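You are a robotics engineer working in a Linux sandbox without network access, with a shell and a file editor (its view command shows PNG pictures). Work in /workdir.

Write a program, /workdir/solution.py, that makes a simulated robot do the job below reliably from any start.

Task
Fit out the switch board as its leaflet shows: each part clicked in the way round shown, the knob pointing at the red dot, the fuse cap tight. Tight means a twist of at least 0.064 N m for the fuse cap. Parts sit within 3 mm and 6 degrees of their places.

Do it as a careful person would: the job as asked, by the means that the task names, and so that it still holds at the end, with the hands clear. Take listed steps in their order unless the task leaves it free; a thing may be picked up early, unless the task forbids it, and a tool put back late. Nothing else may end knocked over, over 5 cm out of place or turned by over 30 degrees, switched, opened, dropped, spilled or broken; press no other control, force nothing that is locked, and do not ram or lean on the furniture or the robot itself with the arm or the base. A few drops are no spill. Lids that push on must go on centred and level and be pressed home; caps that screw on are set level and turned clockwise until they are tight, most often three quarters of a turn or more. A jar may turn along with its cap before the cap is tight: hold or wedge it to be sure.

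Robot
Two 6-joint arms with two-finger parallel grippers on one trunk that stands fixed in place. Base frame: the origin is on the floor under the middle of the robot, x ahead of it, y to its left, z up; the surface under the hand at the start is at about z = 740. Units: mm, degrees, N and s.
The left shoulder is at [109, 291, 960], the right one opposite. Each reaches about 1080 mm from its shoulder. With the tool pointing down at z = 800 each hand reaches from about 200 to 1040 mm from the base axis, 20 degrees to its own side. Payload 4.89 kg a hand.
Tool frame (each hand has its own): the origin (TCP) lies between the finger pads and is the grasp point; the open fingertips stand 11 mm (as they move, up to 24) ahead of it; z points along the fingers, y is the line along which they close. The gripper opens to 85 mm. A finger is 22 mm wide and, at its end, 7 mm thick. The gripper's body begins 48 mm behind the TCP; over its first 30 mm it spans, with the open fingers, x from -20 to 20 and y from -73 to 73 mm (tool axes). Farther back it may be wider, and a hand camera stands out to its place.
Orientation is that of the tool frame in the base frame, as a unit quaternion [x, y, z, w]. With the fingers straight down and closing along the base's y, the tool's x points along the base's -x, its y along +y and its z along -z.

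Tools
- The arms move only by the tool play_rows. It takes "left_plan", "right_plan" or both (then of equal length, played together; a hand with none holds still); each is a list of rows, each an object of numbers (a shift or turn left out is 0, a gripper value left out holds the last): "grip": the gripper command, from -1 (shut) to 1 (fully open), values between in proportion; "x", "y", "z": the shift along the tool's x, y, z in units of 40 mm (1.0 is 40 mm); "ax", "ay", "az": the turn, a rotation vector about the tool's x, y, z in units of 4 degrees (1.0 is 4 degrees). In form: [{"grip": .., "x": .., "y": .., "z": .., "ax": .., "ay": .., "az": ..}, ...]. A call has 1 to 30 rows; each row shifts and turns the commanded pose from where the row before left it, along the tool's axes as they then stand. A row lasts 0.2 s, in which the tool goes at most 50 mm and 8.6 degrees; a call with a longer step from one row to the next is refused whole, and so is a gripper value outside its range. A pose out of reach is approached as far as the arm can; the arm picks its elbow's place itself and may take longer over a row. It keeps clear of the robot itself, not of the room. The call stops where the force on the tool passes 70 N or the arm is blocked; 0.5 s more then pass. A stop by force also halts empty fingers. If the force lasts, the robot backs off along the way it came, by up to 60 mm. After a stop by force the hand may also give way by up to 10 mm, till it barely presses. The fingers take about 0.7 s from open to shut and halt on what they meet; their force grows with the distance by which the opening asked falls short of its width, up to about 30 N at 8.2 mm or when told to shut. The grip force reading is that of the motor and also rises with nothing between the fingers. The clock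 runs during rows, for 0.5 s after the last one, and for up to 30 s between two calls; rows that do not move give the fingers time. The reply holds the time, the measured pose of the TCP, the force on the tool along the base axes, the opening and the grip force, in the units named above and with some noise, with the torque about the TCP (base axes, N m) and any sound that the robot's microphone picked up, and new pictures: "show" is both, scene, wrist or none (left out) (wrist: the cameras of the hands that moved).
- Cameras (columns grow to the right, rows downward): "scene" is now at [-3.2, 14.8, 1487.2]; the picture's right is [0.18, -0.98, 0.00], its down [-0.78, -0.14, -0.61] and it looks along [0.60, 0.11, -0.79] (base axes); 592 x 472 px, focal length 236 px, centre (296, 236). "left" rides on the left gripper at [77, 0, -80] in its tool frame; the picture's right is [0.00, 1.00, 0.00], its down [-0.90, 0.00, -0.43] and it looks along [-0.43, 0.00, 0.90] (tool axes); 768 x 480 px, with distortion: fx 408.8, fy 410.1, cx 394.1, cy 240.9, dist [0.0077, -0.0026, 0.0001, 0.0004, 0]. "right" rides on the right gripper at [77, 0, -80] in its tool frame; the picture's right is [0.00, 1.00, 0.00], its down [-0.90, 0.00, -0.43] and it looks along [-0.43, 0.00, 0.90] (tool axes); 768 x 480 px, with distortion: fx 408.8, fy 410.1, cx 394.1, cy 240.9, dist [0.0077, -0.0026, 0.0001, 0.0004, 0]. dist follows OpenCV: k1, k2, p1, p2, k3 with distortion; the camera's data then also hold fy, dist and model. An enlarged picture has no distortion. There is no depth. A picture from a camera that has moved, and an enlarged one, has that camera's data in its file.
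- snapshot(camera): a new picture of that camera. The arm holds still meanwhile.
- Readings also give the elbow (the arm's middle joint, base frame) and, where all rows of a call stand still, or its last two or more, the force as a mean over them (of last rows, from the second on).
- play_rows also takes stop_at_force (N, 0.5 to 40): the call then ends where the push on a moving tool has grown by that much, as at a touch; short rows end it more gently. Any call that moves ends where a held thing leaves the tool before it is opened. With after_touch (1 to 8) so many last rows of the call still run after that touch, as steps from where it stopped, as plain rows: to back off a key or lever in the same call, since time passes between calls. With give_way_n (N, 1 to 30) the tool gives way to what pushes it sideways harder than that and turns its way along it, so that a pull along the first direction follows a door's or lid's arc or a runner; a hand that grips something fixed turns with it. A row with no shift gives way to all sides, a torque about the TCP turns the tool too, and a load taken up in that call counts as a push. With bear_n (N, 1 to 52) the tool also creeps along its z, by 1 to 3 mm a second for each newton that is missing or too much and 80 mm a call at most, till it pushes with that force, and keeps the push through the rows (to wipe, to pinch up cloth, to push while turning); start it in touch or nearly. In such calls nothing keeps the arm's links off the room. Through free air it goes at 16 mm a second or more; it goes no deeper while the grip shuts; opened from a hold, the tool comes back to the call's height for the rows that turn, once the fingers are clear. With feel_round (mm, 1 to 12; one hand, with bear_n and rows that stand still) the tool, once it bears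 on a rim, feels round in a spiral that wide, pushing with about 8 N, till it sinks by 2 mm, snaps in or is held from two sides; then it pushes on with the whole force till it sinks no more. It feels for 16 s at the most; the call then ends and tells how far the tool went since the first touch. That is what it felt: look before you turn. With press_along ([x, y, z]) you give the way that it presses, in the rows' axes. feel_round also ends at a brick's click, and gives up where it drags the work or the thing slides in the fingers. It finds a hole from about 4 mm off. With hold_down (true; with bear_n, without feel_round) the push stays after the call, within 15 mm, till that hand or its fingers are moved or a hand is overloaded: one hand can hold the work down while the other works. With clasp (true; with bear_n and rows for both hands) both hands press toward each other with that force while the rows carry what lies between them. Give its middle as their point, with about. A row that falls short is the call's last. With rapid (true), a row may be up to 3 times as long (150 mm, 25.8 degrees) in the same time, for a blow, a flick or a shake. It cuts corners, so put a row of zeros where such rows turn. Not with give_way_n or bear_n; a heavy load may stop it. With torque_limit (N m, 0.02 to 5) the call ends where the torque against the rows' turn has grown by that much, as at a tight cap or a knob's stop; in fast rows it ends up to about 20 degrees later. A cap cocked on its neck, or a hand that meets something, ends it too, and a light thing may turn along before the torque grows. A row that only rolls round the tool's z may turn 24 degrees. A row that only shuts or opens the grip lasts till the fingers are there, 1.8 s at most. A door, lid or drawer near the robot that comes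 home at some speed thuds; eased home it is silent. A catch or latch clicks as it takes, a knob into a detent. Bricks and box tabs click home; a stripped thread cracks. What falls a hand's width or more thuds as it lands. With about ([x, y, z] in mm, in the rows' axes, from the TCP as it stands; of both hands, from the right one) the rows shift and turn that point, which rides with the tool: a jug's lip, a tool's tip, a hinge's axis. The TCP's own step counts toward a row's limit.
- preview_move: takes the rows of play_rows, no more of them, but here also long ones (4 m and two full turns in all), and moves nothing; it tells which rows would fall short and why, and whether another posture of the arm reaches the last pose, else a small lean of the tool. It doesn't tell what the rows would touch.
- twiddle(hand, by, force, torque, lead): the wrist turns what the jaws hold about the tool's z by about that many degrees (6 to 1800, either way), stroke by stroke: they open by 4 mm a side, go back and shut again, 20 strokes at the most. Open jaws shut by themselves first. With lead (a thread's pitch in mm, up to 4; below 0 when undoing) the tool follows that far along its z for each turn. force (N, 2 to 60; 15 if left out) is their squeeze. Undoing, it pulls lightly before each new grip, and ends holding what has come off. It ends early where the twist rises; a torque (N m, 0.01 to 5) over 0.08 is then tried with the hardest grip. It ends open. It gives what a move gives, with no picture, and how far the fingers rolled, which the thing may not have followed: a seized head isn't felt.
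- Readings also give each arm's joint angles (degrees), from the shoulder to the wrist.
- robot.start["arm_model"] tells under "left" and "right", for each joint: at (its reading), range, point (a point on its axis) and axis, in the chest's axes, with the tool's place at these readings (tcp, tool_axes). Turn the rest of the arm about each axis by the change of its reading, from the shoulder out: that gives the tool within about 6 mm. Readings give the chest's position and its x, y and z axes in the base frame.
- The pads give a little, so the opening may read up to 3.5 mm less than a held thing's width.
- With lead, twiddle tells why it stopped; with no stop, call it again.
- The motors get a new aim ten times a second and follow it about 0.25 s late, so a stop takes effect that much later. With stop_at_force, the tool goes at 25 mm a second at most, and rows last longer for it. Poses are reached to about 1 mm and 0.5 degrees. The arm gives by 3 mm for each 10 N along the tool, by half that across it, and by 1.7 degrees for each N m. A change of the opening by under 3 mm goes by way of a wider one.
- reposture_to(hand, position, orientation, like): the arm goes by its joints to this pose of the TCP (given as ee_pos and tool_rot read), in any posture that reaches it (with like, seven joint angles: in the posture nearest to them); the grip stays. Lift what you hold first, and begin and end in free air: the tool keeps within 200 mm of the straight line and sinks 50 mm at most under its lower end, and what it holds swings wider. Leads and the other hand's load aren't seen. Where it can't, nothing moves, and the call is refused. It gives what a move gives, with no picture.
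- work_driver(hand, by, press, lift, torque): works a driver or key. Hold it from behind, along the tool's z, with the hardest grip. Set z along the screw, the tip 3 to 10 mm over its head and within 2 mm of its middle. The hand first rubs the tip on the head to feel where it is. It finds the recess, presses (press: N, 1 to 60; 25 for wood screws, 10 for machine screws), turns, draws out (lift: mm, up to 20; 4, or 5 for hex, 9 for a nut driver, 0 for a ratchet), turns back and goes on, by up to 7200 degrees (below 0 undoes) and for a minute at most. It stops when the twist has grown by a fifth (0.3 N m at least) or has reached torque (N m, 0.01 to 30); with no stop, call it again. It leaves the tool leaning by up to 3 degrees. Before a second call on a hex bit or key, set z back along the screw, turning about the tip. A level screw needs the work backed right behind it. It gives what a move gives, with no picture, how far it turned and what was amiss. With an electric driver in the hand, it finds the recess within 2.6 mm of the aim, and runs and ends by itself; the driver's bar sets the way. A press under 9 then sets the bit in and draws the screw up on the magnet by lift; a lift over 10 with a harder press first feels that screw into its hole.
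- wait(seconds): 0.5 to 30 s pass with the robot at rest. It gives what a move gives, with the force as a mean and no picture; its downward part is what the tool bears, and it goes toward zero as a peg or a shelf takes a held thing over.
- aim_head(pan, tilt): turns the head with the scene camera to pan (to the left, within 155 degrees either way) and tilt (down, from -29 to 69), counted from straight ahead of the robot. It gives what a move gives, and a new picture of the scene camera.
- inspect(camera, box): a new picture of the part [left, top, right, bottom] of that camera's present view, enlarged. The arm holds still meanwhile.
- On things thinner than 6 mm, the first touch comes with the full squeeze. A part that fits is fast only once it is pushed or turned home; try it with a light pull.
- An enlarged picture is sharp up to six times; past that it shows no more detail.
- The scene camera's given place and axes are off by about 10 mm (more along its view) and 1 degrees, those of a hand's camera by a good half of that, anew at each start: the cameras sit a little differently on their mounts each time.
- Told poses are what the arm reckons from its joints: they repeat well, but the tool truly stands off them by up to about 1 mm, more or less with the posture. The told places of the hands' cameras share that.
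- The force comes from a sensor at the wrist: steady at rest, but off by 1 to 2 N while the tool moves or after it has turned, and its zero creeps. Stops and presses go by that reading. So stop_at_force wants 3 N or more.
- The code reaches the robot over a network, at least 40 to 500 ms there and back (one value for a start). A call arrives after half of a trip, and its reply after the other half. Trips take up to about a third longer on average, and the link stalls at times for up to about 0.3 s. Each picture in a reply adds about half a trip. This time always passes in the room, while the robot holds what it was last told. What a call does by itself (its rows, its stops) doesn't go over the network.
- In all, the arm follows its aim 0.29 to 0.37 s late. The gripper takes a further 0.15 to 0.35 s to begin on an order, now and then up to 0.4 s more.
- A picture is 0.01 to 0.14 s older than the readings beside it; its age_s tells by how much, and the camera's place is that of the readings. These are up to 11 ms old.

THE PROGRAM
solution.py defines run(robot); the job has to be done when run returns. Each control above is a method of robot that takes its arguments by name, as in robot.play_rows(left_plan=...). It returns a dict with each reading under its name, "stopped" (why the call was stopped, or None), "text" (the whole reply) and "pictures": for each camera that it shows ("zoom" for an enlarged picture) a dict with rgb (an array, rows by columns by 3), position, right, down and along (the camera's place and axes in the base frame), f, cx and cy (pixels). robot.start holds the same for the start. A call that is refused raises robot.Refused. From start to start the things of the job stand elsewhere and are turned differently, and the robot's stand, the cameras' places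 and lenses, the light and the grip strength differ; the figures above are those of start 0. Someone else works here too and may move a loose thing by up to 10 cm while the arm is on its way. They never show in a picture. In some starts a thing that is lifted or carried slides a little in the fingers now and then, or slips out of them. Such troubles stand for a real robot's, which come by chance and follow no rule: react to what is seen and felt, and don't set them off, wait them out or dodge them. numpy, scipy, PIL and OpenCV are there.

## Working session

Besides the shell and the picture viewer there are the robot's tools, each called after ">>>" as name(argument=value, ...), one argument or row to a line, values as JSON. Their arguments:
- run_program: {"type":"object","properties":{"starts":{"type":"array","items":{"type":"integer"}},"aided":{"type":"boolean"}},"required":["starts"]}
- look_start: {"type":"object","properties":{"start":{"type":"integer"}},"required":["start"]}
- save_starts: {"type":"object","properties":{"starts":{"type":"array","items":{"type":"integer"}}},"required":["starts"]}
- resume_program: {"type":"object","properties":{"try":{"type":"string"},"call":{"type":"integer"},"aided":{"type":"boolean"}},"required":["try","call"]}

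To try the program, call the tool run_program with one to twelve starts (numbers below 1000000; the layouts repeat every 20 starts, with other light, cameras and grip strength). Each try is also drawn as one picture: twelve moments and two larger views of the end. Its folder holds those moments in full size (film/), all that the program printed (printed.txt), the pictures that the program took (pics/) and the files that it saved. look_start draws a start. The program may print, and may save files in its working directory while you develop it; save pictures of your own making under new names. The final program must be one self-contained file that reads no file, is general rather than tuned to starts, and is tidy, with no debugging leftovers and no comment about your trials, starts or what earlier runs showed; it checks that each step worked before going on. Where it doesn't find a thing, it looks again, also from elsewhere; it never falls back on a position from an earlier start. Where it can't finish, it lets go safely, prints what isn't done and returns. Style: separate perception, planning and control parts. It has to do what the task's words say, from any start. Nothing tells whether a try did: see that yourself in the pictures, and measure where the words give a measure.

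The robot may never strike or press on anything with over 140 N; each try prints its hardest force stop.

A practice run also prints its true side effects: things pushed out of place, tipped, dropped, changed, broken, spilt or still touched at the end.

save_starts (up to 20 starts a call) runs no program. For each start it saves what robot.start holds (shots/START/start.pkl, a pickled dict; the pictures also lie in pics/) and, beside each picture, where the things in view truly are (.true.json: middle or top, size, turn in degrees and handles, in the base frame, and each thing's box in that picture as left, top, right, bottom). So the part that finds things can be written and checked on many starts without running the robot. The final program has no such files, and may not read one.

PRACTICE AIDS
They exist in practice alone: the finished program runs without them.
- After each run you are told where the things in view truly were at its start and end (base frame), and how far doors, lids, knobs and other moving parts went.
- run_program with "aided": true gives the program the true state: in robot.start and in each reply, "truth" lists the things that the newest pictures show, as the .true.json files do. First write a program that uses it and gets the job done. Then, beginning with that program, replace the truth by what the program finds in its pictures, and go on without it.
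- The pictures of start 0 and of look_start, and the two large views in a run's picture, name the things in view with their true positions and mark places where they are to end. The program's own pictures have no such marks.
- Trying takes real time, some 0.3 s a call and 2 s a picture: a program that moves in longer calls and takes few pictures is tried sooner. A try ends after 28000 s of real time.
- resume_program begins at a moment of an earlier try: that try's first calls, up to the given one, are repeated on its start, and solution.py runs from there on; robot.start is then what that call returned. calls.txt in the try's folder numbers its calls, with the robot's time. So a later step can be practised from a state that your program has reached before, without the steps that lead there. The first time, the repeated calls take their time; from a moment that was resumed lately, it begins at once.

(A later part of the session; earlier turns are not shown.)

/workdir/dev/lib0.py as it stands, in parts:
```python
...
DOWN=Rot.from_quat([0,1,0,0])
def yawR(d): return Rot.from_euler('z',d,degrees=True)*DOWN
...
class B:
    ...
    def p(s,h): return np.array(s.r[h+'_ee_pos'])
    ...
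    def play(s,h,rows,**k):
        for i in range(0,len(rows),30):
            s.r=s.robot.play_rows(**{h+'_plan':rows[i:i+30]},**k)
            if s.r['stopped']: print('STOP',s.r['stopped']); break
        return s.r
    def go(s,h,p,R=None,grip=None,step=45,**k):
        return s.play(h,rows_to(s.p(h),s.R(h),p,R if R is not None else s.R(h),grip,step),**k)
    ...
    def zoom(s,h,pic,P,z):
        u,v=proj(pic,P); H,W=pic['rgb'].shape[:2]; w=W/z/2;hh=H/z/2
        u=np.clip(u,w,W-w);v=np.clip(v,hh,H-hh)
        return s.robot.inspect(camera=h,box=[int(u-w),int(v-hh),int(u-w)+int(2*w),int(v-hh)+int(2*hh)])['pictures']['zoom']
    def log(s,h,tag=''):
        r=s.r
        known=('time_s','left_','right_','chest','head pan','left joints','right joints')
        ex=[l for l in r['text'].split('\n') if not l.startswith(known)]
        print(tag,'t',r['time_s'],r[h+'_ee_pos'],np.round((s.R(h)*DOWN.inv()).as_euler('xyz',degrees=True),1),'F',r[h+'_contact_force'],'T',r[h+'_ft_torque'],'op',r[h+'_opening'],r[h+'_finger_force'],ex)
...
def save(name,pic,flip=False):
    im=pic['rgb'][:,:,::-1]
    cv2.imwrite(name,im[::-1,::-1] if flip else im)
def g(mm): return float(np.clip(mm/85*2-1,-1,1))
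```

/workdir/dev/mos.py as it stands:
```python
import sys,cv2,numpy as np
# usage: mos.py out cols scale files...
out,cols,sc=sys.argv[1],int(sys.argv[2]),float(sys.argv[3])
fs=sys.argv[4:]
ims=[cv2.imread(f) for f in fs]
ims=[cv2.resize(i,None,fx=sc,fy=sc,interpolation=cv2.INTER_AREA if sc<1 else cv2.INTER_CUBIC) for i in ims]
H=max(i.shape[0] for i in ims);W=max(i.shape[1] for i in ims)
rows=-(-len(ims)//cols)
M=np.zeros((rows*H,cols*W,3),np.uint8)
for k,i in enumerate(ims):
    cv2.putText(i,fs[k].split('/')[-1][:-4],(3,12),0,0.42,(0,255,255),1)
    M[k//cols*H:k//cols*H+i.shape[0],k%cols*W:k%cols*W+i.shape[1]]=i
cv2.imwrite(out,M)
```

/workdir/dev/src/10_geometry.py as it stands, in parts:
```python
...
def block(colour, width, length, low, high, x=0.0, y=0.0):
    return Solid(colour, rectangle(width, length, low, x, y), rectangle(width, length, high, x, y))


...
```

View /workdir/runs/008_start0/film.png

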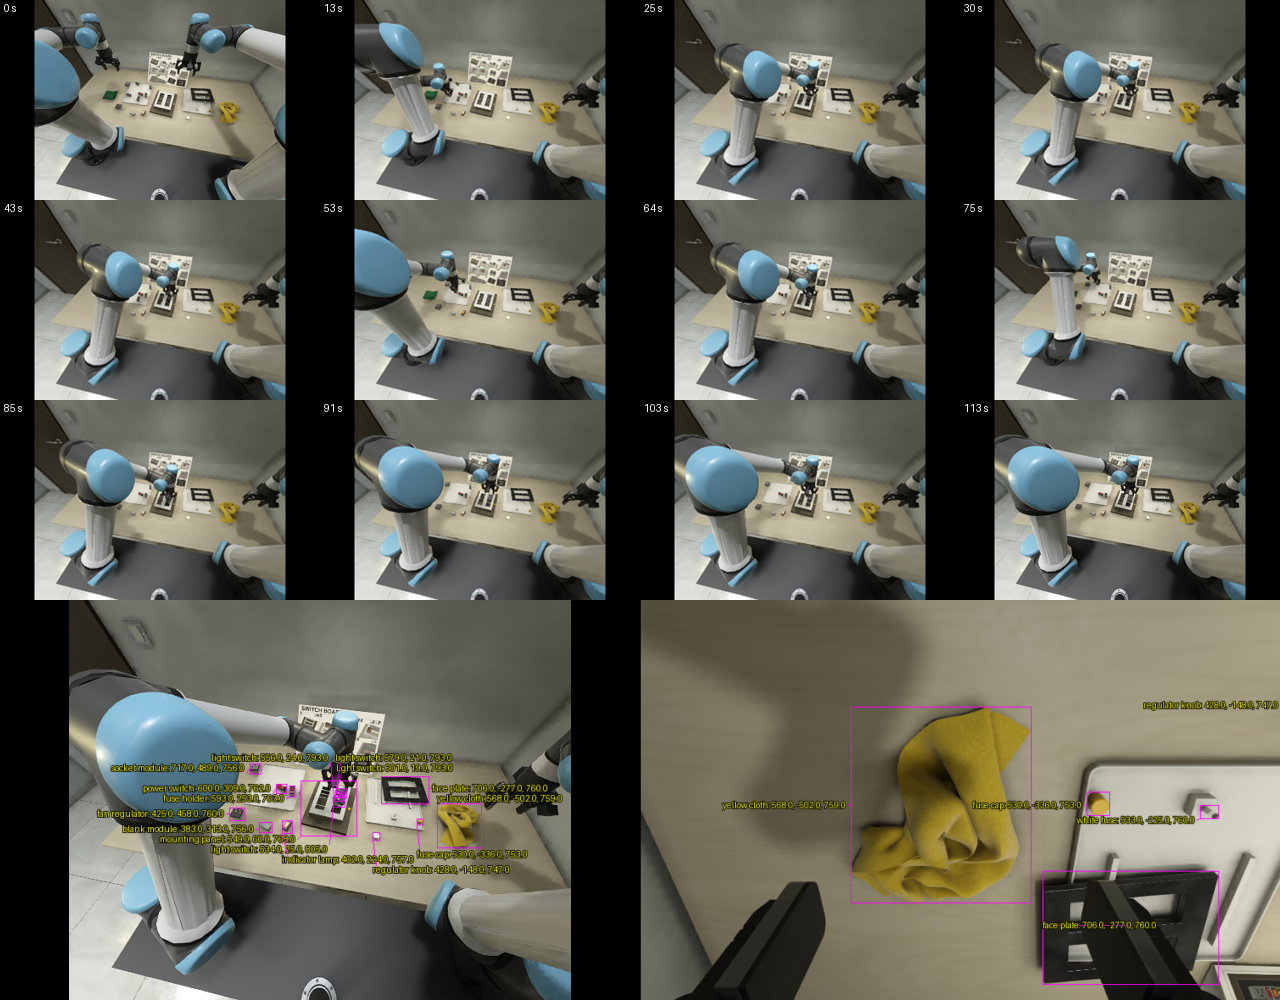

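```bash
cd /workdir && cat dev/lib0.py - > solution.py <<'E'
def Rz(d): return Rot.from_euler('z',d,degrees=True)
def wrap(a): return (a+180)%360-180
def full(b,h): return b.robot.inspect(camera=h,box=[0,0,768,480])
PAN=np.array([549,69,797.]); PY=174
def pick(b,h,c,yaw,foot,dx=0):
    y=min((wrap(yaw+k) for k in (0,180)),key=lambda a:max(abs(a+10),abs(wrap(a-yaw+PY)+20)))
    R=yawR(y); p=np.array([c[0],c[1],foot+24+22.])+R.apply([dx,0,0])
    b.go(h,[p[0],p[1],900],R,grip=g(58)); b.go(h,p+[0,0,25],R); b.go(h,p,R,step=8); 
    b.play(h,[{'grip':-1}]); b.log(h,'shut')
    b.go(h,[p[0],p[1],900],R)
    return wrap(y-yaw+PY)
def run(robot):
    b=B(robot); h='left'
    b.go('right',[450,-480,1000],DOWN)
    for i,(c,yaw,foot,col,row,dx) in enumerate((([569,417],-11,744,-2.5,1,0),([540,313],-90,744,-1.5,1,-3),([735,386],146,744,-.5,1,3),([710,238],107,744,.5,1,-1.5),
        ([425,458],179,740,2,1,0),([402,224],73,740,-1.5,-1,0),([593,253],-78,744,-2.5,-1,0),([600,309],-15,744,-.5,-1,0),([383,313],165,740,2.5,-1,0),([717,489],-84,740,1,-1,0))):
        y=pick(b,h,c,yaw,foot,dx); R=yawR(y)
        s=PAN+Rz(PY).apply([col*22.5,35*row,0])+R.apply([dx,0,0])
        b.go(h,[s[0],s[1],900],R); b.go(h,s+[0,0,24+22+15],R); b.go(h,s+[0,0,24+22+12],R); b.log(h,'over')
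        full(b,h)
        b.go(h,s+[0,0,24+14],R,step=5); b.log(h,'in')
        b.play(h,[{'z':3.5/40}]*6); b.log(h,'push')
        b.play(h,[{'z':-3.5/40}]*2); b.log(h,'relax')
        b.play(h,[{'z':-2/40}]); b.log(h,'pull')
        b.play(h,[{'z':2/40},{'grip':g(54)}]); b.log(h,'open')
        b.go(h,[s[0],s[1],900],R)
        print([(t['name'][:6],t['centre'],t['yaw']) for t in full(b,h)['truth'] if 'panel' in t['name']])
    for i in range(25): print('.'*100)
E
```

```text
(no output)
```

>>> run_program(
  starts=[0],
  aided=true,
)

```text
start 0: the program ran to its end; ended at 241 s after 161 calls; force stops 0; side effects: none; picture: runs/009_start0/film.png
truly, at the start (base frame, mm): mounting panel middle [549.0, 69.0, 768.0], turned 174.0 degrees; white fuse middle [533.0, -225.0, 760.0], turned -90.0 degrees; light switch middle [569.0, 417.0, 762.0], turned -11.0 degrees; light switch middle [540.0, 313.0, 762.0], turned -90.0 degrees; light switch middle [735.0, 386.0, 762.0], turned 146.0 degrees; light switch middle [710.0, 238.0, 762.0], turned 107.0 degrees; fan regulator middle [425.0, 458.0, 760.0], turned 179.0 degrees; fuse holder middle [593.0, 253.0, 763.0], turned -78.0 degrees; indicator lamp middle [402.0, 224.0, 757.0], turned 73.0 degrees; power switch middle [600.0, 309.0, 762.0], turned -15.0 degrees; socket module middle [717.0, 489.0, 756.0], turned -84.0 degrees; blank module middle [383.0, 313.0, 756.0], turned 165.0 degrees; fuse cap middle [530.0, -336.0, 753.0], turned -171.0 degrees; face plate middle [706.0, -277.0, 760.0], turned -84.0 degrees; regulator knob middle [428.0, -148.0, 747.0], turned -143.0 degrees; green duster middle [548.0, 604.0, 753.0], its own corners [[502.0, 544.0, 746.0], [515.0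, 552.0, 753.0], [489.0, 569.0, 747.0], [545.0, 537.0, 753.0]], 29% lying open
truly, at the end (base frame, mm): mounting panel middle [549.0, 69.0, 768.0], turned 174.0 degrees; white fuse middle [533.0, -225.0, 760.0], turned -90.0 degrees; light switch middle [601.0, 28.0, 793.0], turned 174.0 degrees; light switch middle [579.0, 30.0, 799.0], turned 174.0 degrees; light switch middle [557.0, 33.0, 793.0], turned 174.0 degrees; light switch middle [534.0, 35.0, 795.0], turned 174.0 degrees; fan regulator middle [501.0, 38.0, 797.0], turned 174.0 degrees; fuse holder middle [608.0, 98.0, 794.0], turned 174.0 degrees; indicator lamp middle [586.0, 100.0, 792.0], turned 173.0 degrees; power switch middle [564.0, 102.0, 793.0], turned 174.0 degrees; socket module middle [530.0, 106.0, 791.0], turned 174.0 degrees; blank module middle [496.0, 109.0, 791.0], turned 174.0 degrees; fuse cap middle [530.0, -336.0, 753.0], turned -171.0 degrees; face plate middle [706.0, -277.0, 760.0], turned -84.0 degrees; regulator knob middle [428.0, -148.0, 747.0], turned -143.0 degrees; yellow cloth middle [568.0, -502.0, 759.0], its own corners [[665.0, -576.0, 741.0], [621.0, -481.0, 741.0], [455.0, -411.0, 741.0], [594.0, -498.0, 787.0]], 27% lying open
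...........................................................................
....................................................................................................
....................................................................................................
....................................................................................................
....................................................................................................
....................................................................................................
....................................................................................................
....................................................................................................
....................................................................................................
....................................................................................................
....................................................................................................
....................................................................................................
....................................................................................................
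....................................................................................................
....................................................................................................
....................................................................................................
....................................................................................................
....................................................................................................
....................................................................................................
....................................................................................................
....................................................................................................
....................................................................................................
....................................................................................................
....................................................................................................
....................................................................................................
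```

```bash
cd /workdir && grep -v '^\.\.\.' runs/009_start0/printed.txt | grep -v '^relax\|^shut' | sed -e 's/ T \[[^]]*\]//' | cut -c1-150; tail -3 runs/009_start0/calls.txt; ls runs/009_start0/pics | head -8
```

```text
over t 21.1 [601.5, 28.7, 855.6] [ 0.1 -0.3 -6.4] F [0.2, 0.3, -0.3] op 44.9 29.9 []
in t 23.0 [601.7, 28.0, 836.7] [ 0.  -0.2 -5.8] F [2.0, -0.3, 3.0] op 44.9 30.1 []
push t 25.0 [602.0, 27.9, 822.9] [ 0.  0. -6.] F [-1.2, 3.0, 19.7] op 44.9 30.0 ['heard: snap']
pull t 27.1 [602.0, 27.9, 823.0] [ 0.  0. -6.] F [3.0, 0.2, 0.3] op 44.9 29.9 []
open t 28.4 [600.6, 27.8, 820.9] [ 0.  0. -6.] F [-0.5, -0.3, 0.3] op 53.8 0.0 []
[('mounti', [549.0, 69.0, 768.0], 174.0)]
over t 44.0 [582.3, 30.2, 855.2] [-0.1 -0.  -6.1] F [0.2, -0.3, -0.2] op 44.9 29.9 []
in t 46.0 [582.4, 29.9, 835.5] [-0.1 -0.2 -6. ] F [2.9, 0.4, 0.9] op 44.9 29.5 []
push t 48.0 [582.1, 30.1, 826.3] [ 0.  -0.3 -6. ] F [-3.7, 1.5, 26.8] op 44.9 29.3 []
pull t 50.1 [582.1, 30.1, 826.3] [ 0.1 -0.3 -6. ] F [0.9, 1.4, 6.6] op 44.9 29.8 []
open t 51.6 [581.4, 29.8, 821.3] [-0.1  0.2 -6. ] F [-0.5, -0.4, 0.3] op 53.8 0.1 []
[('mounti', [549.0, 69.0, 768.0], 174.0)]
over t 66.5 [553.1, 33.2, 854.5] [ 0.  -0.1 -5.7] F [0.3, -0.3, -0.1] op 44.9 29.1 []
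in t 68.3 [554.3, 33.0, 836.6] [ 0.1 -0.2 -6.2] F [0.0, 0.3, 3.2] op 44.9 29.9 []
push t 70.3 [553.6, 33.0, 824.5] [ 0.  -0.1 -6.1] F [-6.3, 3.8, 25.6] op 44.9 29.2 ['heard: snap']
pull t 72.4 [553.5, 33.1, 824.5] [ 0.  -0.1 -6.1] F [-0.7, 0.7, 6.0] op 44.9 29.6 []
open t 74.1 [554.2, 33.2, 821.2] [-0.1  0.5 -6.1] F [0.0, 0.1, 0.5] op 53.8 0.1 []
[('mounti', [549.0, 69.0, 768.0], 174.0)]
over t 88.6 [536.1, 34.3, 855.0] [ 0.3  0.2 -5.8] F [0.1, -0.4, 0.2] op 44.9 29.8 []
in t 90.6 [536.1, 35.3, 836.1] [-0.2  0.1 -5.7] F [0.2, 0.3, 2.5] op 44.9 29.9 []
push t 92.5 [535.7, 35.1, 825.9] [-0.5 -0.5 -5.8] F [-4.9, 0.7, 28.2] op 44.9 30.1 []
pull t 94.6 [535.7, 35.1, 825.8] [-0.6 -0.4 -5.8] F [0.1, -1.9, 7.5] op 44.9 29.6 []
open t 96.2 [535.5, 36.3, 820.8] [-0.1 -0.3 -5.8] F [-0.5, 0.1, -0.1] op 53.8 0.0 []
[('mounti', [549.0, 69.0, 768.0], 174.0)]
over t 111.4 [500.1, 39.0, 854.6] [ 0.2 -0.1 -5.7] F [-0.6, -0.1, -0.1] op 44.9 29.5 []
in t 113.2 [501.3, 38.9, 834.7] [-0.5  0.1 -6.1] F [1.5, 0.3, 0.4] op 44.9 29.6 []
push t 115.1 [501.3, 38.5, 820.4] [ 0.   0.  -6.2] F [-2.6, 1.0, 15.2] op 44.9 29.6 ['heard: snap']
pull t 117.2 [501.4, 38.5, 823.8] [-0.5  0.2 -6.1] F [-1.1, 0.2, -0.7] op 44.9 29.1 ['heard: pop']
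open t 118.8 [501.2, 38.5, 821.3] [-0.5  0.2 -6.1] F [0.0, -0.2, 0.2] op 53.8 0.0 []
[('mounti', [549.0, 69.0, 768.0], 174.0)]
over t 134.8 [586.1, 100.1, 855.4] [ 0.2 -0.2 -6.2] F [0.0, -0.4, 0.4] op 45.2 29.4 []
in t 136.8 [586.9, 100.1, 835.2] [-0.1  0.2 -6.2] F [1.1, 0.2, 2.3] op 45.2 29.6 []
push t 138.7 [586.7, 100.0, 821.7] [ 0.   0.  -6.2] F [-0.7, 2.1, 16.4] op 45.2 30.0 ['heard: snap']
pull t 140.8 [586.8, 100.0, 821.8] [-0.1  0.1 -6.2] F [1.2, -0.5, -2.4] op 45.2 29.5 []
open t 142.4 [585.7, 100.0, 820.5] [-0.1  0.1 -6.2] F [-0.1, 0.0, -0.4] op 53.8 0.1 []
[('mounti', [549.0, 69.0, 768.0], 174.0)]
over t 159.2 [609.0, 98.0, 855.1] [ 0.2  0.1 -6.1] F [-0.8, -0.2, -0.2] op 44.9 29.8 []
in t 161.2 [608.2, 98.1, 835.2] [ 0.2 -0.1 -6.1] F [2.4, -0.6, 1.7] op 44.9 30.0 []
push t 163.1 [608.7, 98.1, 821.6] [ 0.1  0.  -5.8] F [-1.0, 2.1, 18.0] op 44.9 30.0 ['heard: snap']
pull t 165.2 [608.6, 98.1, 821.6] [ 0.1  0.  -5.8] F [3.4, -0.1, -2.2] op 44.9 29.3 []
open t 167.2 [607.4, 97.8, 820.5] [ 0.1  0.  -5.8] F [-0.3, -0.1, 0.2] op 53.8 0.0 []
[('mounti', [549.0, 69.0, 768.0], 174.0)]
over t 186.9 [563.4, 102.4, 854.6] [ 0.1  0.3 -6. ] F [-1.0, -0.4, -0.3] op 45.2 29.2 []
in t 188.7 [564.5, 102.7, 835.3] [ 0.3  0.  -6. ] F [-1.4, 0.5, 2.6] op 45.2 29.2 []
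push t 190.6 [564.3, 102.2, 821.0] [ 0.  -0.2 -6.1] F [-3.6, -0.1, 16.8] op 45.2 30.2 ['heard: snap']
pull t 192.8 [564.3, 102.3, 821.1] [ 0.  -0.2 -6.1] F [0.2, -3.3, -2.5] op 45.2 29.8 []
open t 194.3 [564.3, 103.2, 821.2] [ 0.  -0.2 -6.1] F [-0.7, -0.3, -0.3] op 53.8 0.1 []
[('mounti', [549.0, 69.0, 768.0], 174.0)]
over t 207.9 [496.3, 110.0, 855.0] [ 0.  -0.1 -6.1] F [-0.5, -0.2, -0.3] op 44.9 29.5 []
in t 209.8 [496.3, 108.9, 835.1] [ 0.1  0.2 -5.7] F [-2.4, 0.9, 0.1] op 44.9 29.3 []
push t 211.8 [496.5, 109.3, 820.8] [-0.   0.1 -5.7] F [-7.6, 1.4, 17.4] op 44.9 29.7 ['heard: snap']
pull t 213.9 [496.5, 109.3, 820.8] [-0.1  0.1 -5.7] F [-3.2, -1.5, -2.9] op 44.9 29.6 []
open t 216.1 [497.4, 109.4, 820.8] [-0.1  0.1 -5.7] F [-0.8, 0.3, 0.0] op 53.8 0.1 []
[('mounti', [549.0, 69.0, 768.0], 174.0)]
over t 232.3 [530.7, 106.2, 855.7] [-0.1 -0.1 -5.8] F [-0.5, -0.7, -0.1] op 44.9 30.2 []
in t 234.2 [529.4, 105.9, 834.8] [ 0.  -0.1 -6.2] F [-0.9, -0.2, 0.5] op 44.9 29.9 []
push t 236.2 [529.4, 106.0, 821.0] [-0.1 -0.1 -6.1] F [-5.9, 2.9, 17.1] op 44.9 29.8 ['heard: snap']
pull t 238.3 [529.4, 106.0, 821.0] [-0.1 -0.1 -6.1] F [-0.2, 0.5, -5.6] op 44.9 29.4 []
open t 239.9 [529.5, 106.1, 821.0] [-0.3  0.4 -6.1] F [-0.3, 0.6, -0.2] op 53.8 0.0 []
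[('mounti', [549.0, 69.0, 768.0], 174.0)]
159 239.9 s play_rows
160 241.0 s play_rows
161 241.2 s inspect
000_left.json
000_left.png
000_right.json
000_right.png
000_scene.json
000_scene.png
013_zoom.json
013_zoom.png
```

```bash
cd /workdir && grep '^shut' runs/009_start0/printed.txt | cut -c1-70; ls runs/009_start0/pics runs/008_start0/pics | grep zoom.png | tr '\n' ' '; python3 - <<'E'
import cv2,numpy as np,glob
a=sorted(glob.glob('runs/009_start0/pics/*zoom.png'))[0::2][:5]; b=sorted(glob.glob('runs/008_start0/pics/*zoom.png'))[0::2][:3]
ims=[cv2.resize(cv2.imread(f)[190:440,270:520],None,fx=1.6,fy=1.6,interpolation=cv2.INTER_CUBIC) for f in a+b]
cv2.imwrite('dev/m.png',np.vstack([np.hstack(ims[:4]),np.hstack(ims[4:])]))
E
```

```text
shut t 12.6 [568.8, 417.1, 790.0] [ -0.3   0.2 168.9] F [4.2, 1.7, 2.9
shut t 37.7 [539.9, 316.0, 789.5] [ 0.  -0.2 89.9] F [3.0, 1.4, 2.4] T
shut t 60.6 [732.5, 387.9, 790.1] [ -0.    0.5 -34.1] F [-1.6, -1.1, -
shut t 82.7 [710.3, 237.2, 789.4] [ -0.2  -0.1 -72.9] F [-2.7, -1.1, -
shut t 105.2 [425.4, 457.7, 785.5] [ 0.1  0.  -0.8] F [0.5, 0.0, -0.1]
shut t 128.2 [402.4, 224.2, 786.6] [   0.    -0.2 -106.7] F [-3.4, -1.
shut t 152.4 [593.2, 253.2, 790.5] [  0.    0.2 102.2] F [3.4, 1.2, 2.
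shut t 178.4 [599.6, 309.2, 790.2] [  0.    0.  165.1] F [3.5, 2.0, 1.
shut t 202.7 [382.8, 312.9, 785.8] [ -0.2  -0.  -14.8] F [-0.2, -0.4, 
shut t 225.7 [716.9, 489.0, 786.2] [ 0.1 -0.1 95.8] F [3.1, 1.6, 1.8] 
013_zoom.png 034_zoom.png 051_zoom.png 054_zoom.png 071_zoom.png 074_zoom.png 091_zoom.png 095_zoom.png 100_zoom.png 013_zoom.png 021_zoom.png 033_zoom.png 041_zoom.png 052_zoom.png 061_zoom.png 072_zoom.png 080_zoom.png 092_zoom.png 100_zoom.png 111_zoom.png 119_zoom.png 130_zoom.png 138_zoom.png 149_zoom.png 156_zoom.png 166_zoom.png 174_zoom.png 184_zoom.png 192_zoom.png 
```

View /workdir/dev/m.png

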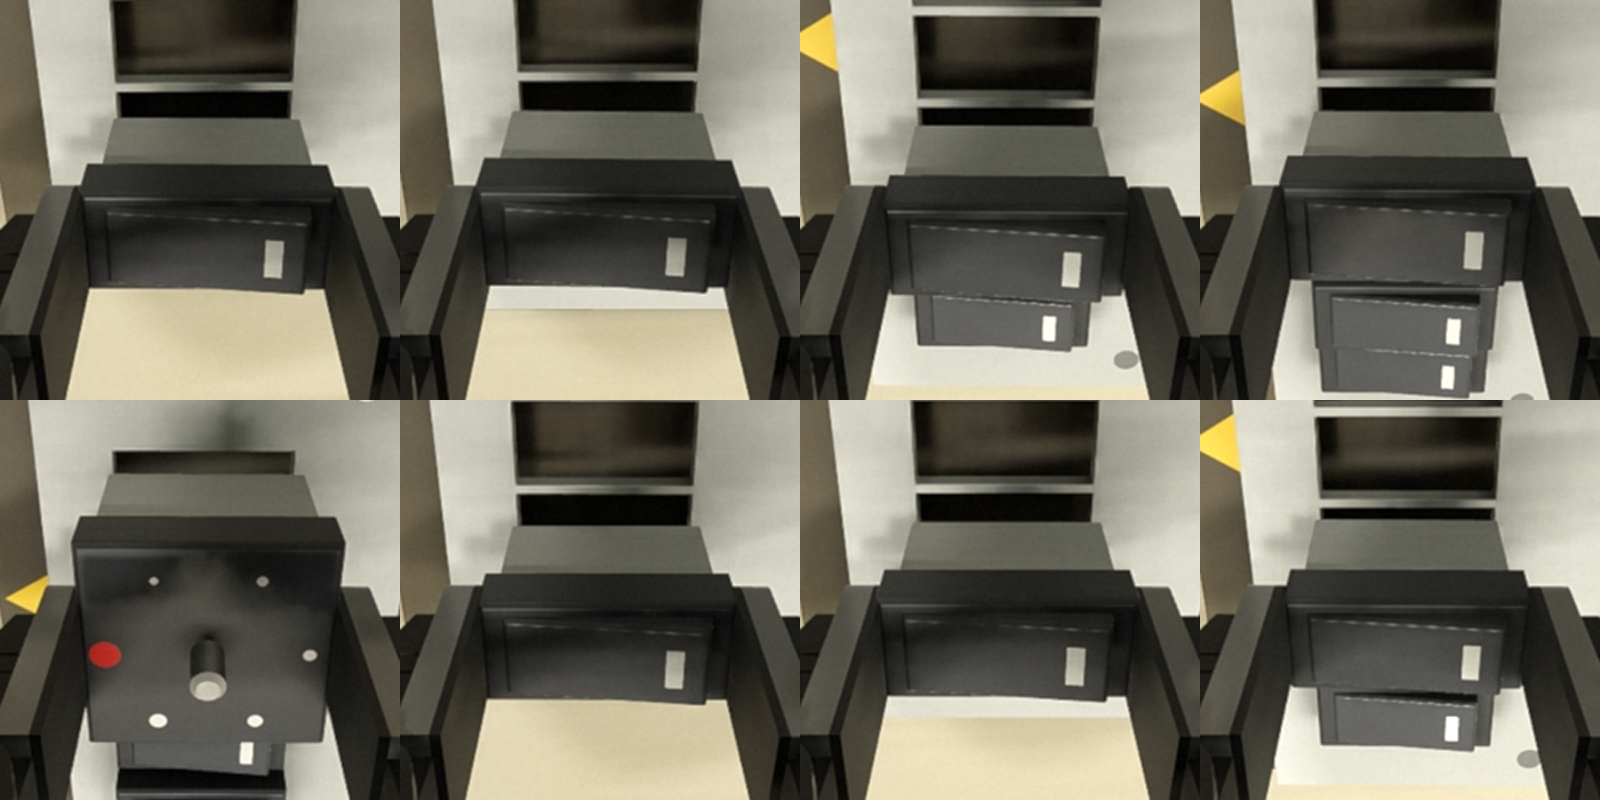

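```bash
cd /workdir
cat dev/lib0.py - > dev/lib1.py <<'E'
def Rz(d): return Rot.from_euler('z',d,degrees=True)
def Rx(d): return Rot.from_euler('x',d,degrees=True)
def wrap(a): return (a+180)%360-180
def full(b,h): return b.robot.inspect(camera=h,box=[0,0,768,480])
def tr(b,h,*n): print([(t['name'][:9],t['centre'],t['yaw'],t['tilt'],t['foot_top_z']) for t in full(b,h)['truth'] if any(k in t['name'] for k in n)])
PAN=np.array([549,69,797.]); PY=174
E
cat dev/lib1.py - > solution.py <<'E'
def run(robot):
    b=B(robot); h='left'; R=yawR(-6)
    for col in (-1.5,.5,2):
        s=PAN+Rz(PY).apply([col*22.5,35,0])
        b.go(h,s+[0,0,10+22.6+25],R,grip=g(39)); b.go(h,s+[0,0,10+22.6+12],R); b.log(h,'over')
        b.go(h,s+[0,0,10+22.6-7],R,step=3.5); b.log(h,'press')
        b.go(h,s+[0,0,70],R)
    tr(b,h,'panel','light','fan')
    h='right'
    RL=Rx(-80)*yawR(-90)
    b.go('left',[600,200,1000],RL); b.log('left')
    def show(name,yaw):
        p=b.p(h); R0=b.R(h)
        b.go(h,[p[0],p[1],950],R0); b.go(h,[600,-50,1030],Rx(70)*yawR(yaw)); b.play(h,[{}]); b.log(h,name)
        pic=full(b,'left')['pictures']['zoom']; z=b.zoom('left',pic,b.p(h)+b.R(h).apply([0,0,25]),2 if name=='plate' else 6); save(name+'.png',z)
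        pickle.dump((z,b.p(h),b.R(h)),open(name+'.pkl','wb'))
        b.go(h,[p[0],p[1],950],R0); b.go(h,p+[0,0,20],R0); b.go(h,p,R0,step=5); b.play(h,[{'grip':g(40)}]); b.go(h,[p[0],p[1],900],R0)
    for name,c,yaw,z in (('plate',[706,-277],-84,752),('cap',[530,-336],-90,748),('knob',[428,-148],0,743)):
        R=yawR(yaw); b.go(h,[*c,900],R,grip=g(40)); b.go(h,[*c,z+24+30],R); b.go(h,[*c,z+24],R,step=6); b.play(h,[{'grip':-1}]); b.log(h,'shut')
        show(name,0)
    b.go('left',[450,520,1000],DOWN)
E
```

```text
(no output)
```

>>> resume_program(
  try="009_start0",
  call=160,
  aided=true,
)

```text
start 0: the program ran to its end; ended at 334 s after 57 calls; force stops 0; side effects: none; picture: runs/010_start0/film.png
truly, at the start (base frame, mm): mounting panel middle [549.0, 69.0, 768.0], turned 174.0 degrees; white fuse middle [533.0, -225.0, 760.0], turned -90.0 degrees; light switch middle [569.0, 417.0, 762.0], turned -11.0 degrees; light switch middle [540.0, 313.0, 762.0], turned -90.0 degrees; light switch middle [735.0, 386.0, 762.0], turned 146.0 degrees; light switch middle [710.0, 238.0, 762.0], turned 107.0 degrees; fan regulator middle [425.0, 458.0, 760.0], turned 179.0 degrees; fuse holder middle [593.0, 253.0, 763.0], turned -78.0 degrees; indicator lamp middle [402.0, 224.0, 757.0], turned 73.0 degrees; power switch middle [600.0, 309.0, 762.0], turned -15.0 degrees; socket module middle [717.0, 489.0, 756.0], turned -84.0 degrees; blank module middle [383.0, 313.0, 756.0], turned 165.0 degrees; fuse cap middle [530.0, -336.0, 753.0], turned -171.0 degrees; face plate middle [706.0, -277.0, 760.0], turned -84.0 degrees; regulator knob middle [428.0, -148.0, 747.0], turned -143.0 degrees; green duster middle [548.0, 604.0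, 753.0], its own corners [[502.0, 544.0, 746.0], [515.0, 552.0, 753.0], [489.0, 569.0, 747.0], [545.0, 537.0, 753.0]], 29% lying open
truly, at the end (base frame, mm): mounting panel middle [549.0, 69.0, 768.0], turned 174.0 degrees; light switch middle [601.0, 28.0, 793.0], turned 174.0 degrees; light switch middle [579.0, 30.0, 793.0], turned 174.0 degrees; light switch middle [557.0, 33.0, 793.0], turned 174.0 degrees; light switch middle [534.0, 35.0, 793.0], turned 174.0 degrees; fan regulator middle [501.0, 39.0, 795.0], turned 174.0 degrees; fuse holder middle [608.0, 98.0, 794.0], turned 174.0 degrees; indicator lamp middle [586.0, 100.0, 792.0], turned 173.0 degrees; power switch middle [564.0, 102.0, 793.0], turned 174.0 degrees; socket module middle [530.0, 106.0, 791.0], turned 174.0 degrees; blank module middle [496.0, 109.0, 791.0], turned 174.0 degrees; fuse cap middle [530.0, -336.0, 753.0], turned -166.0 degrees; face plate middle [709.0, -276.0, 760.0], turned -84.0 degrees; regulator knob middle [429.0, -148.0, 747.0], turned -144.0 degrees; white parts tray middle [630.0, -224.0, 749.0], turned -90.0 degrees; green duster middle [548.0, 604.0, 753.0], its own corners [[502.0, 544.0, 746.0], [515.0, 552.0, 753.0], [489.0, 569.0, 747.0], [545.0, 537.0, 753.0]], 29% lying open
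over t 243.3 [578.9, 30.6, 842.1] [-0.2 -0.1 -6. ] F [-0.4, -0.3, 0.4] T [0.02, -0.03, 0.02] op 38.6 0.1 []
press t 245.3 [578.9, 29.9, 828.9] [ 0.2  0.  -6. ] F [-3.5, -1.1, 14.6] T [0.08, 0.1, 0.01] op 40.2 3.4 ['heard: snap']
STOP stopped in row 1 (left hand): the held thing left the tool; the commanded pose is now the measured one
over t 248.6 [534.2, 34.8, 841.8] [ 0.2 -0.1 -6. ] F [-0.2, -0.1, 0.5] T [0.01, 0.0, 0.02] op 38.6 0.0 []
press t 250.5 [534.8, 35.9, 829.0] [-0.6 -0.  -6. ] F [-3.4, 1.0, 15.0] T [-0.01, -0.06, 0.04] op 40.2 2.7 ['heard: snap']
over t 253.4 [501.0, 39.2, 842.4] [-0.1  0.2 -6.1] F [-0.6, -0.2, 0.4] T [0.04, -0.08, 0.02] op 38.6 0.0 []
press t 255.3 [501.1, 38.0, 828.8] [ 0.3 -0.4 -6.1] F [-1.8, 2.0, 14.9] T [0.11, 0.07, 0.02] op 40.2 3.8 ['heard: snap']
STOP stopped in row 1 (left hand): the held thing left the tool; the commanded pose is now the measured one
[('mounting ', [549.0, 69.0, 768.0], 174.0, 0, [740.0, 797.0]), ('light swi', [601.0, 28.0, 793.0], 174.0, 0, [775.0, 811.0]), ('light swi', [579.0, 30.0, 793.0], 174.0, 0, [775.0, 811.0]), ('light swi', [557.0, 33.0, 793.0], 174.0, 0, [775.0, 811.0]), ('light swi', [534.0, 35.0, 793.0], 174.0, 0, [775.0, 811.0]), ('fan regul', [501.0, 39.0, 795.0], 174.0, 0, [775.0, 816.0])]
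 t 260.3 [600.7, 199.5, 1001.0] [  0.8 -79.8 -90.5] F [-1.3, -3.5, -1.4] T [-0.22, 0.01, 0.11] op 38.6 0.0 []
shut t 268.3 [706.7, -277.6, 777.1] [  0.1   0.1 -83.7] F [1.1, 1.4, 0.3] T [-0.27, -0.02, 0.07] op 23.8 29.8 []
plate t 274.5 [601.0, -50.2, 1029.9] [69.8 -0.1 -0.3] F [-0.5, 2.2, 0.7] T [-0.4, -0.07, -0.07] op 23.8 30.1 []
shut t 292.0 [530.2, -336.7, 777.9] [  0.2  -0.2 -89.9] F [-3.0, 1.3, 16.9] T [-0.44, 0.21, 0.01] op 18.7 30.1 []
cap t 298.0 [600.5, -49.8, 1029.6] [69.8  0.  -0.3] F [0.0, 2.2, 1.8] T [-0.43, -0.05, -0.01] op 18.7 30.2 []
shut t 315.9 [427.6, -148.0, 766.8] [-0.1  0.1  0.1] F [-0.3, 0.6, 0.4] T [-0.08, -0.04, 0.01] op 26.9 29.8 []
knob t 321.1 [599.9, -50.7, 1029.9] [70.   0.1  0.1] F [0.0, 2.2, 1.6] T [-0.39, -0.03, -0.04] op 26.9 30.0 []
```

```bash
cd /workdir/runs/010_start0 && python3 ../../dev/mos.py ../../dev/m.png 2 0.9 plate.png cap.png knob.png
```

```text
(no output)
```

View /workdir/dev/m.png

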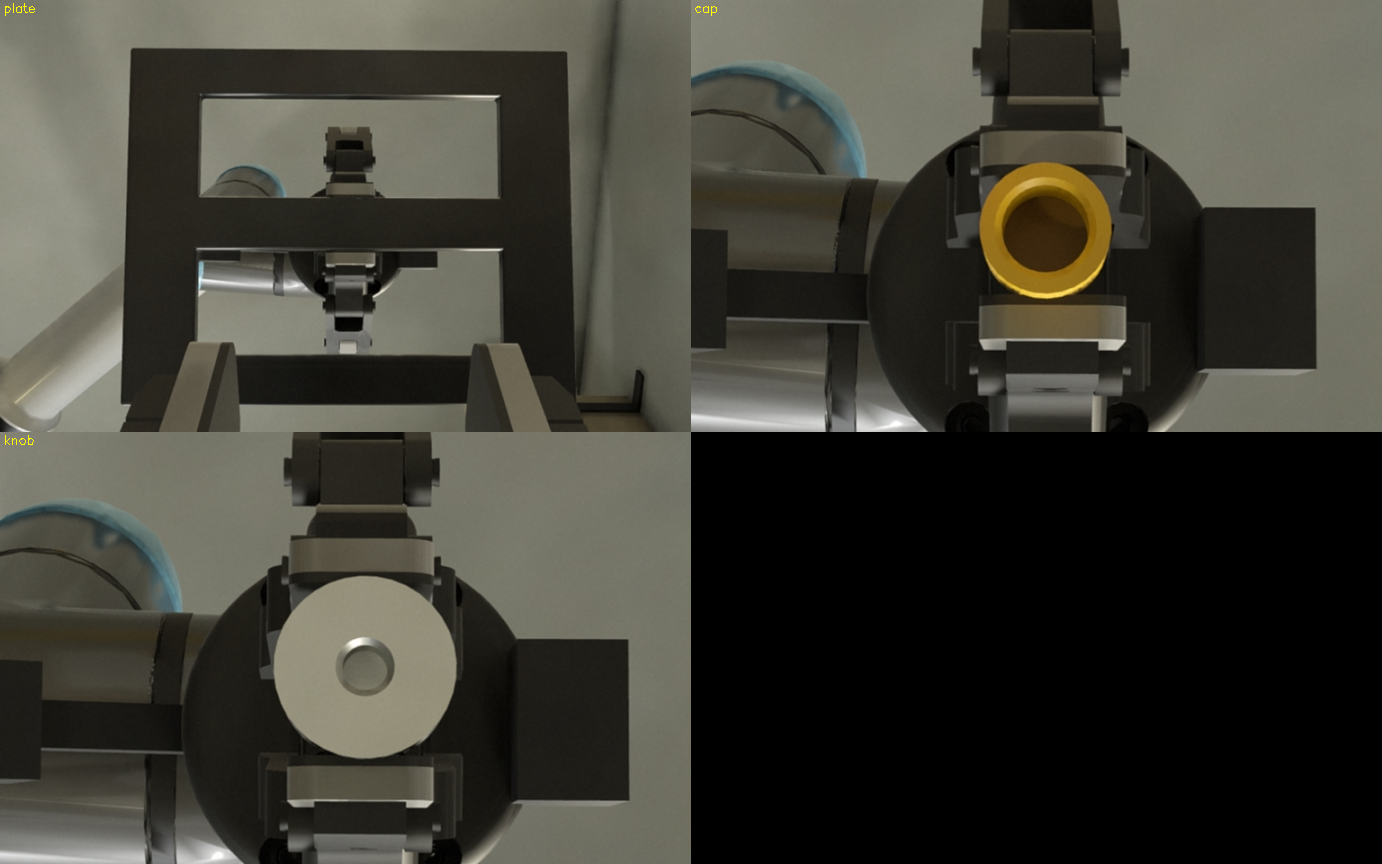

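```bash
cd /workdir && tail -2 runs/010_start0/calls.txt; cat dev/lib1.py - > solution.py <<'E'
def run(robot):
    b=B(robot); h='right'
    b.go('left',[600,200,1020],Rx(-65)*yawR(-90),grip=1)
    D=[]
    for yaw,op in ((0,55),(90,55),(90,30)):
        b.go(h,[600,-120,1000],yawR(yaw),grip=g(op)); b.play(h,[{}]*4)
        D.append((full(b,'left')['pictures']['zoom'],b.p(h),b.R(h)))
    pickle.dump(D,open('grip.pkl','wb'))
    b.go('left',[450,520,1000],DOWN)
    R=yawR(-84); c=[709,-276]
    b.go(h,[*c,900],R,grip=g(40)); b.go(h,[*c,810],R); b.go(h,[*c,755+24],R,step=6); b.play(h,[{'grip':-1}]); b.log(h,'shut'); tr(b,h,'plate')
    b.go(h,[*c,880],R); R=yawR(-6); b.go(h,[549,69,880],R); b.go(h,[549,69,850],R); b.log(h,'over'); tr(b,h,'plate')
    b.go(h,[549,69,825],R,stop_at_force=5); b.log(h,'down'); tr(b,h,'plate')
    b.play(h,[{'z':-1/40}]);b.play(h,[{'grip':g(29)}]); b.log(h,'open'); b.go(h,[549,69,900],R); tr(b,h,'plate','panel')
    b.go(h,[549,69,845],R,grip=-1); b.go(h,[549,69,820],R,stop_at_force=4,step=2); b.log(h,'touch')
    for k in range(10): b.play(h,[{'z':1.5/40}]); b.log(h,f'step{k}')
    b.go(h,[549,69,900],R); b.go(h,[549,69,900],R,grip=1); tr(b,h,'plate','panel')
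E
```

```text
216 330.3 s play_rows
217 334.0 s play_rows
```

>>> resume_program(
  try="010_start0",
  call=217,
  aided=true,
)

```text
start 0: the program ran to its end; ended at 390 s after 41 calls; force stops 0; side effects: none; picture: runs/011_start0/film.png
truly, at the start (base frame, mm): mounting panel middle [549.0, 69.0, 768.0], turned 174.0 degrees; white fuse middle [533.0, -225.0, 760.0], turned -90.0 degrees; light switch middle [569.0, 417.0, 762.0], turned -11.0 degrees; light switch middle [540.0, 313.0, 762.0], turned -90.0 degrees; light switch middle [735.0, 386.0, 762.0], turned 146.0 degrees; light switch middle [710.0, 238.0, 762.0], turned 107.0 degrees; fan regulator middle [425.0, 458.0, 760.0], turned 179.0 degrees; fuse holder middle [593.0, 253.0, 763.0], turned -78.0 degrees; indicator lamp middle [402.0, 224.0, 757.0], turned 73.0 degrees; power switch middle [600.0, 309.0, 762.0], turned -15.0 degrees; socket module middle [717.0, 489.0, 756.0], turned -84.0 degrees; blank module middle [383.0, 313.0, 756.0], turned 165.0 degrees; fuse cap middle [530.0, -336.0, 753.0], turned -171.0 degrees; face plate middle [706.0, -277.0, 760.0], turned -84.0 degrees; regulator knob middle [428.0, -148.0, 747.0], turned -143.0 degrees; green duster middle [548.0, 604.0, 753.0], its own corners [[502.0, 544.0, 746.0], [515.0, 552.0, 753.0], [489.0, 569.0, 747.0], [545.0, 537.0, 753.0]], 29% lying open
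truly, at the end (base frame, mm): mounting panel middle [549.0, 69.0, 768.0], turned 174.0 degrees; light switch middle [601.0, 28.0, 793.0], turned 174.0 degrees; light switch middle [579.0, 30.0, 793.0], turned 174.0 degrees; light switch middle [557.0, 33.0, 793.0], turned 174.0 degrees; light switch middle [534.0, 35.0, 793.0], turned 174.0 degrees; fan regulator middle [501.0, 39.0, 795.0], turned 174.0 degrees; fuse holder middle [608.0, 98.0, 794.0], turned 174.0 degrees; indicator lamp middle [586.0, 100.0, 792.0], turned 173.0 degrees; power switch middle [564.0, 102.0, 793.0], turned 174.0 degrees; socket module middle [530.0, 106.0, 791.0], turned 174.0 degrees; blank module middle [496.0, 109.0, 791.0], turned 174.0 degrees; fuse cap middle [531.0, -335.0, 753.0], turned -168.0 degrees; face plate middle [549.0, 69.0, 801.0], turned -6.0 degrees; regulator knob middle [429.0, -148.0, 747.0], turned -143.0 degrees; green duster middle [548.0, 604.0, 753.0], its own corners [[502.0, 544.0, 746.0], [515.0, 552.0, 753.0], [489.0, 569.0, 747.0], [545.0, 537.0, 753.0]], 29% lying open; white parts tray middle [628.0, 340.0, 747.0], turned -90.0 degrees
07, -0.08, 0.04] op 23.8 29.9 []
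[('face plat', [549.0, 69.0, 831.0], -6.0, 1, [824.0, 837.0])]
STOP stopped in row 1 (right hand): the force on the tool changed by as much as was asked; the commanded pose now lies on the row's line, as far along as the tool got
down t 369.3 [549.7, 69.1, 833.3] [ 0.1  0.  -6. ] F [0.1, 1.3, -0.6] T [0.0, 0.05, -0.02] op 23.8 30.1 ["stopped in row 1 (right hand): the force on the tool changed by as much as was asked; the commanded pose now lies on the row's line, as far along as the tool got"]
[('face plat', [550.0, 69.0, 814.0], -6.0, 1, [807.0, 821.0])]
open t 371.8 [549.8, 68.7, 834.4] [-0.4 -0.3 -6. ] F [0.1, -0.1, -0.4] T [0.02, 0.02, -0.01] op 28.9 0.2 []
[('mounting ', [549.0, 69.0, 768.0], 174.0, 0, [740.0, 797.0]), ('face plat', [549.0, 69.0, 803.0], -6.0, 0, [798.0, 807.0])]
STOP stopped in row 11 (right hand): the force on the tool changed by as much as was asked; the commanded pose now lies on the row's line, as far along as the tool got
touch t 377.8 [549.4, 68.8, 829.7] [ 0.1  0.  -6. ] F [0.1, 0.1, 0.9] T [0.01, 0.0, 0.0] op 0.0 19.7 ['heard: snap', "stopped in row 11 (right hand): the force on the tool changed by as much as was asked; the commanded pose now lies on the row's line, as far along as the tool got"]
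step0 t 378.8 [549.4, 68.8, 829.7] [ 0.1  0.  -6. ] F [-0.6, -0.4, 5.1] T [-0.06, 0.05, 0.0] op 0.0 19.6 []
step1 t 379.7 [549.4, 68.8, 829.7] [ 0.1  0.  -6. ] F [-1.3, -1.2, 7.4] T [-0.04, 0.05, 0.01] op 0.0 19.8 []
step2 t 380.6 [549.4, 68.8, 829.7] [ 0.1  0.  -6. ] F [-2.3, -1.9, 11.6] T [-0.06, 0.07, 0.0] op 0.0 19.9 []
step3 t 381.6 [549.4, 68.8, 829.7] [ 0.1 -0.1 -6. ] F [-2.5, -2.0, 13.6] T [-0.12, 0.11, 0.0] op 0.0 20.6 []
step4 t 382.6 [549.4, 68.8, 829.6] [ 0.1 -0.1 -6. ] F [-4.0, -3.1, 17.9] T [-0.1, 0.08, -0.02] op 0.0 20.4 []
step5 t 383.5 [549.4, 68.8, 829.6] [ 0.1 -0.1 -6. ] F [-4.2, -3.7, 20.5] T [-0.08, 0.13, 0.01] op 0.0 20.7 []
step6 t 384.4 [549.4, 68.8, 829.6] [ 0.1 -0.1 -6. ] F [-4.9, -3.9, 22.1] T [-0.11, 0.1, 0.01] op 0.0 20.2 []
step7 t 385.4 [549.4, 68.8, 829.6] [ 0.1 -0.1 -6. ] F [-5.8, -4.6, 26.8] T [-0.15, 0.16, 0.0] op 0.0 20.3 []
step8 t 386.4 [549.4, 68.8, 829.6] [ 0.1 -0.1 -6. ] F [-5.8, -5.3, 28.8] T [-0.12, 0.22, 0.0] op 0.0 20.1 []
step9 t 387.3 [549.4, 68.8, 829.6] [ 0.1 -0.1 -6. ] F [-6.9, -6.0, 33.3] T [-0.13, 0.24, -0.01] op 0.0 19.6 []
[('mounting ', [549.0, 69.0, 768.0], 174.0, 0, [740.0, 797.0]), ('face plat', [549.0, 69.0, 801.0], -6.0, 0, [797.0, 806.0])]
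```

```bash
cd /workdir
cat dev/lib1.py - > solution.py <<'E'
def zo(b,h,name,P,z=4):
    pic=full(b,h)['pictures']['zoom']; zz=b.zoom(h,pic,P,z); save(name+'.png',zz); pickle.dump((pic,zz,b.p(h),b.R(h),b.r[h+'_opening']),open(name+'.pkl','wb'))
def run(robot):
    b=B(robot); h='right'
    R=yawR(-6); c=[533,-225]; s=(PAN+Rz(PY).apply([-56.25,-35,0]))[:2]
    b.go(h,[*c,900],R,grip=g(20)); b.go(h,[*c,815],R); zo(b,h,'f0',[*c,765]); b.go(h,[*c,759.5+24],R,step=6); b.play(h,[{'grip':-1}]); b.log(h,'shut')
    b.go(h,[*c,810],R,step=8); b.go(h,[*c,880],R); b.go(h,[*s,880],R); b.go(h,[*s,862],R); b.log(h,'over'); tr(b,h,'white fuse'); zo(b,h,'f1',[*s,820])
    b.go(h,[*s,838],R,stop_at_force=4,step=2); b.log(h,'down'); tr(b,h,'white fuse')
    b.play(h,[{'grip':g(16)}]); b.log(h,'open'); b.go(h,[*s,870],R,step=8); tr(b,h,'white fuse'); zo(b,h,'f2',[*s,815])
    b.play(h,[{'grip':-1}]); b.go(h,[*s,835],R,stop_at_force=4,step=2); b.log(h,'touch')
    for k in range(14):
        b.play(h,[{'z':1/40}]); b.log(h,f'step{k}')
        if b.r[h+'_contact_force'][2]>14: break
    b.go(h,[*s,870],R); b.play(h,[{'grip':1}]); tr(b,h,'white fuse','panel'); zo(b,h,'f3',[*s,815])
E
```

```text
(no output)
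```

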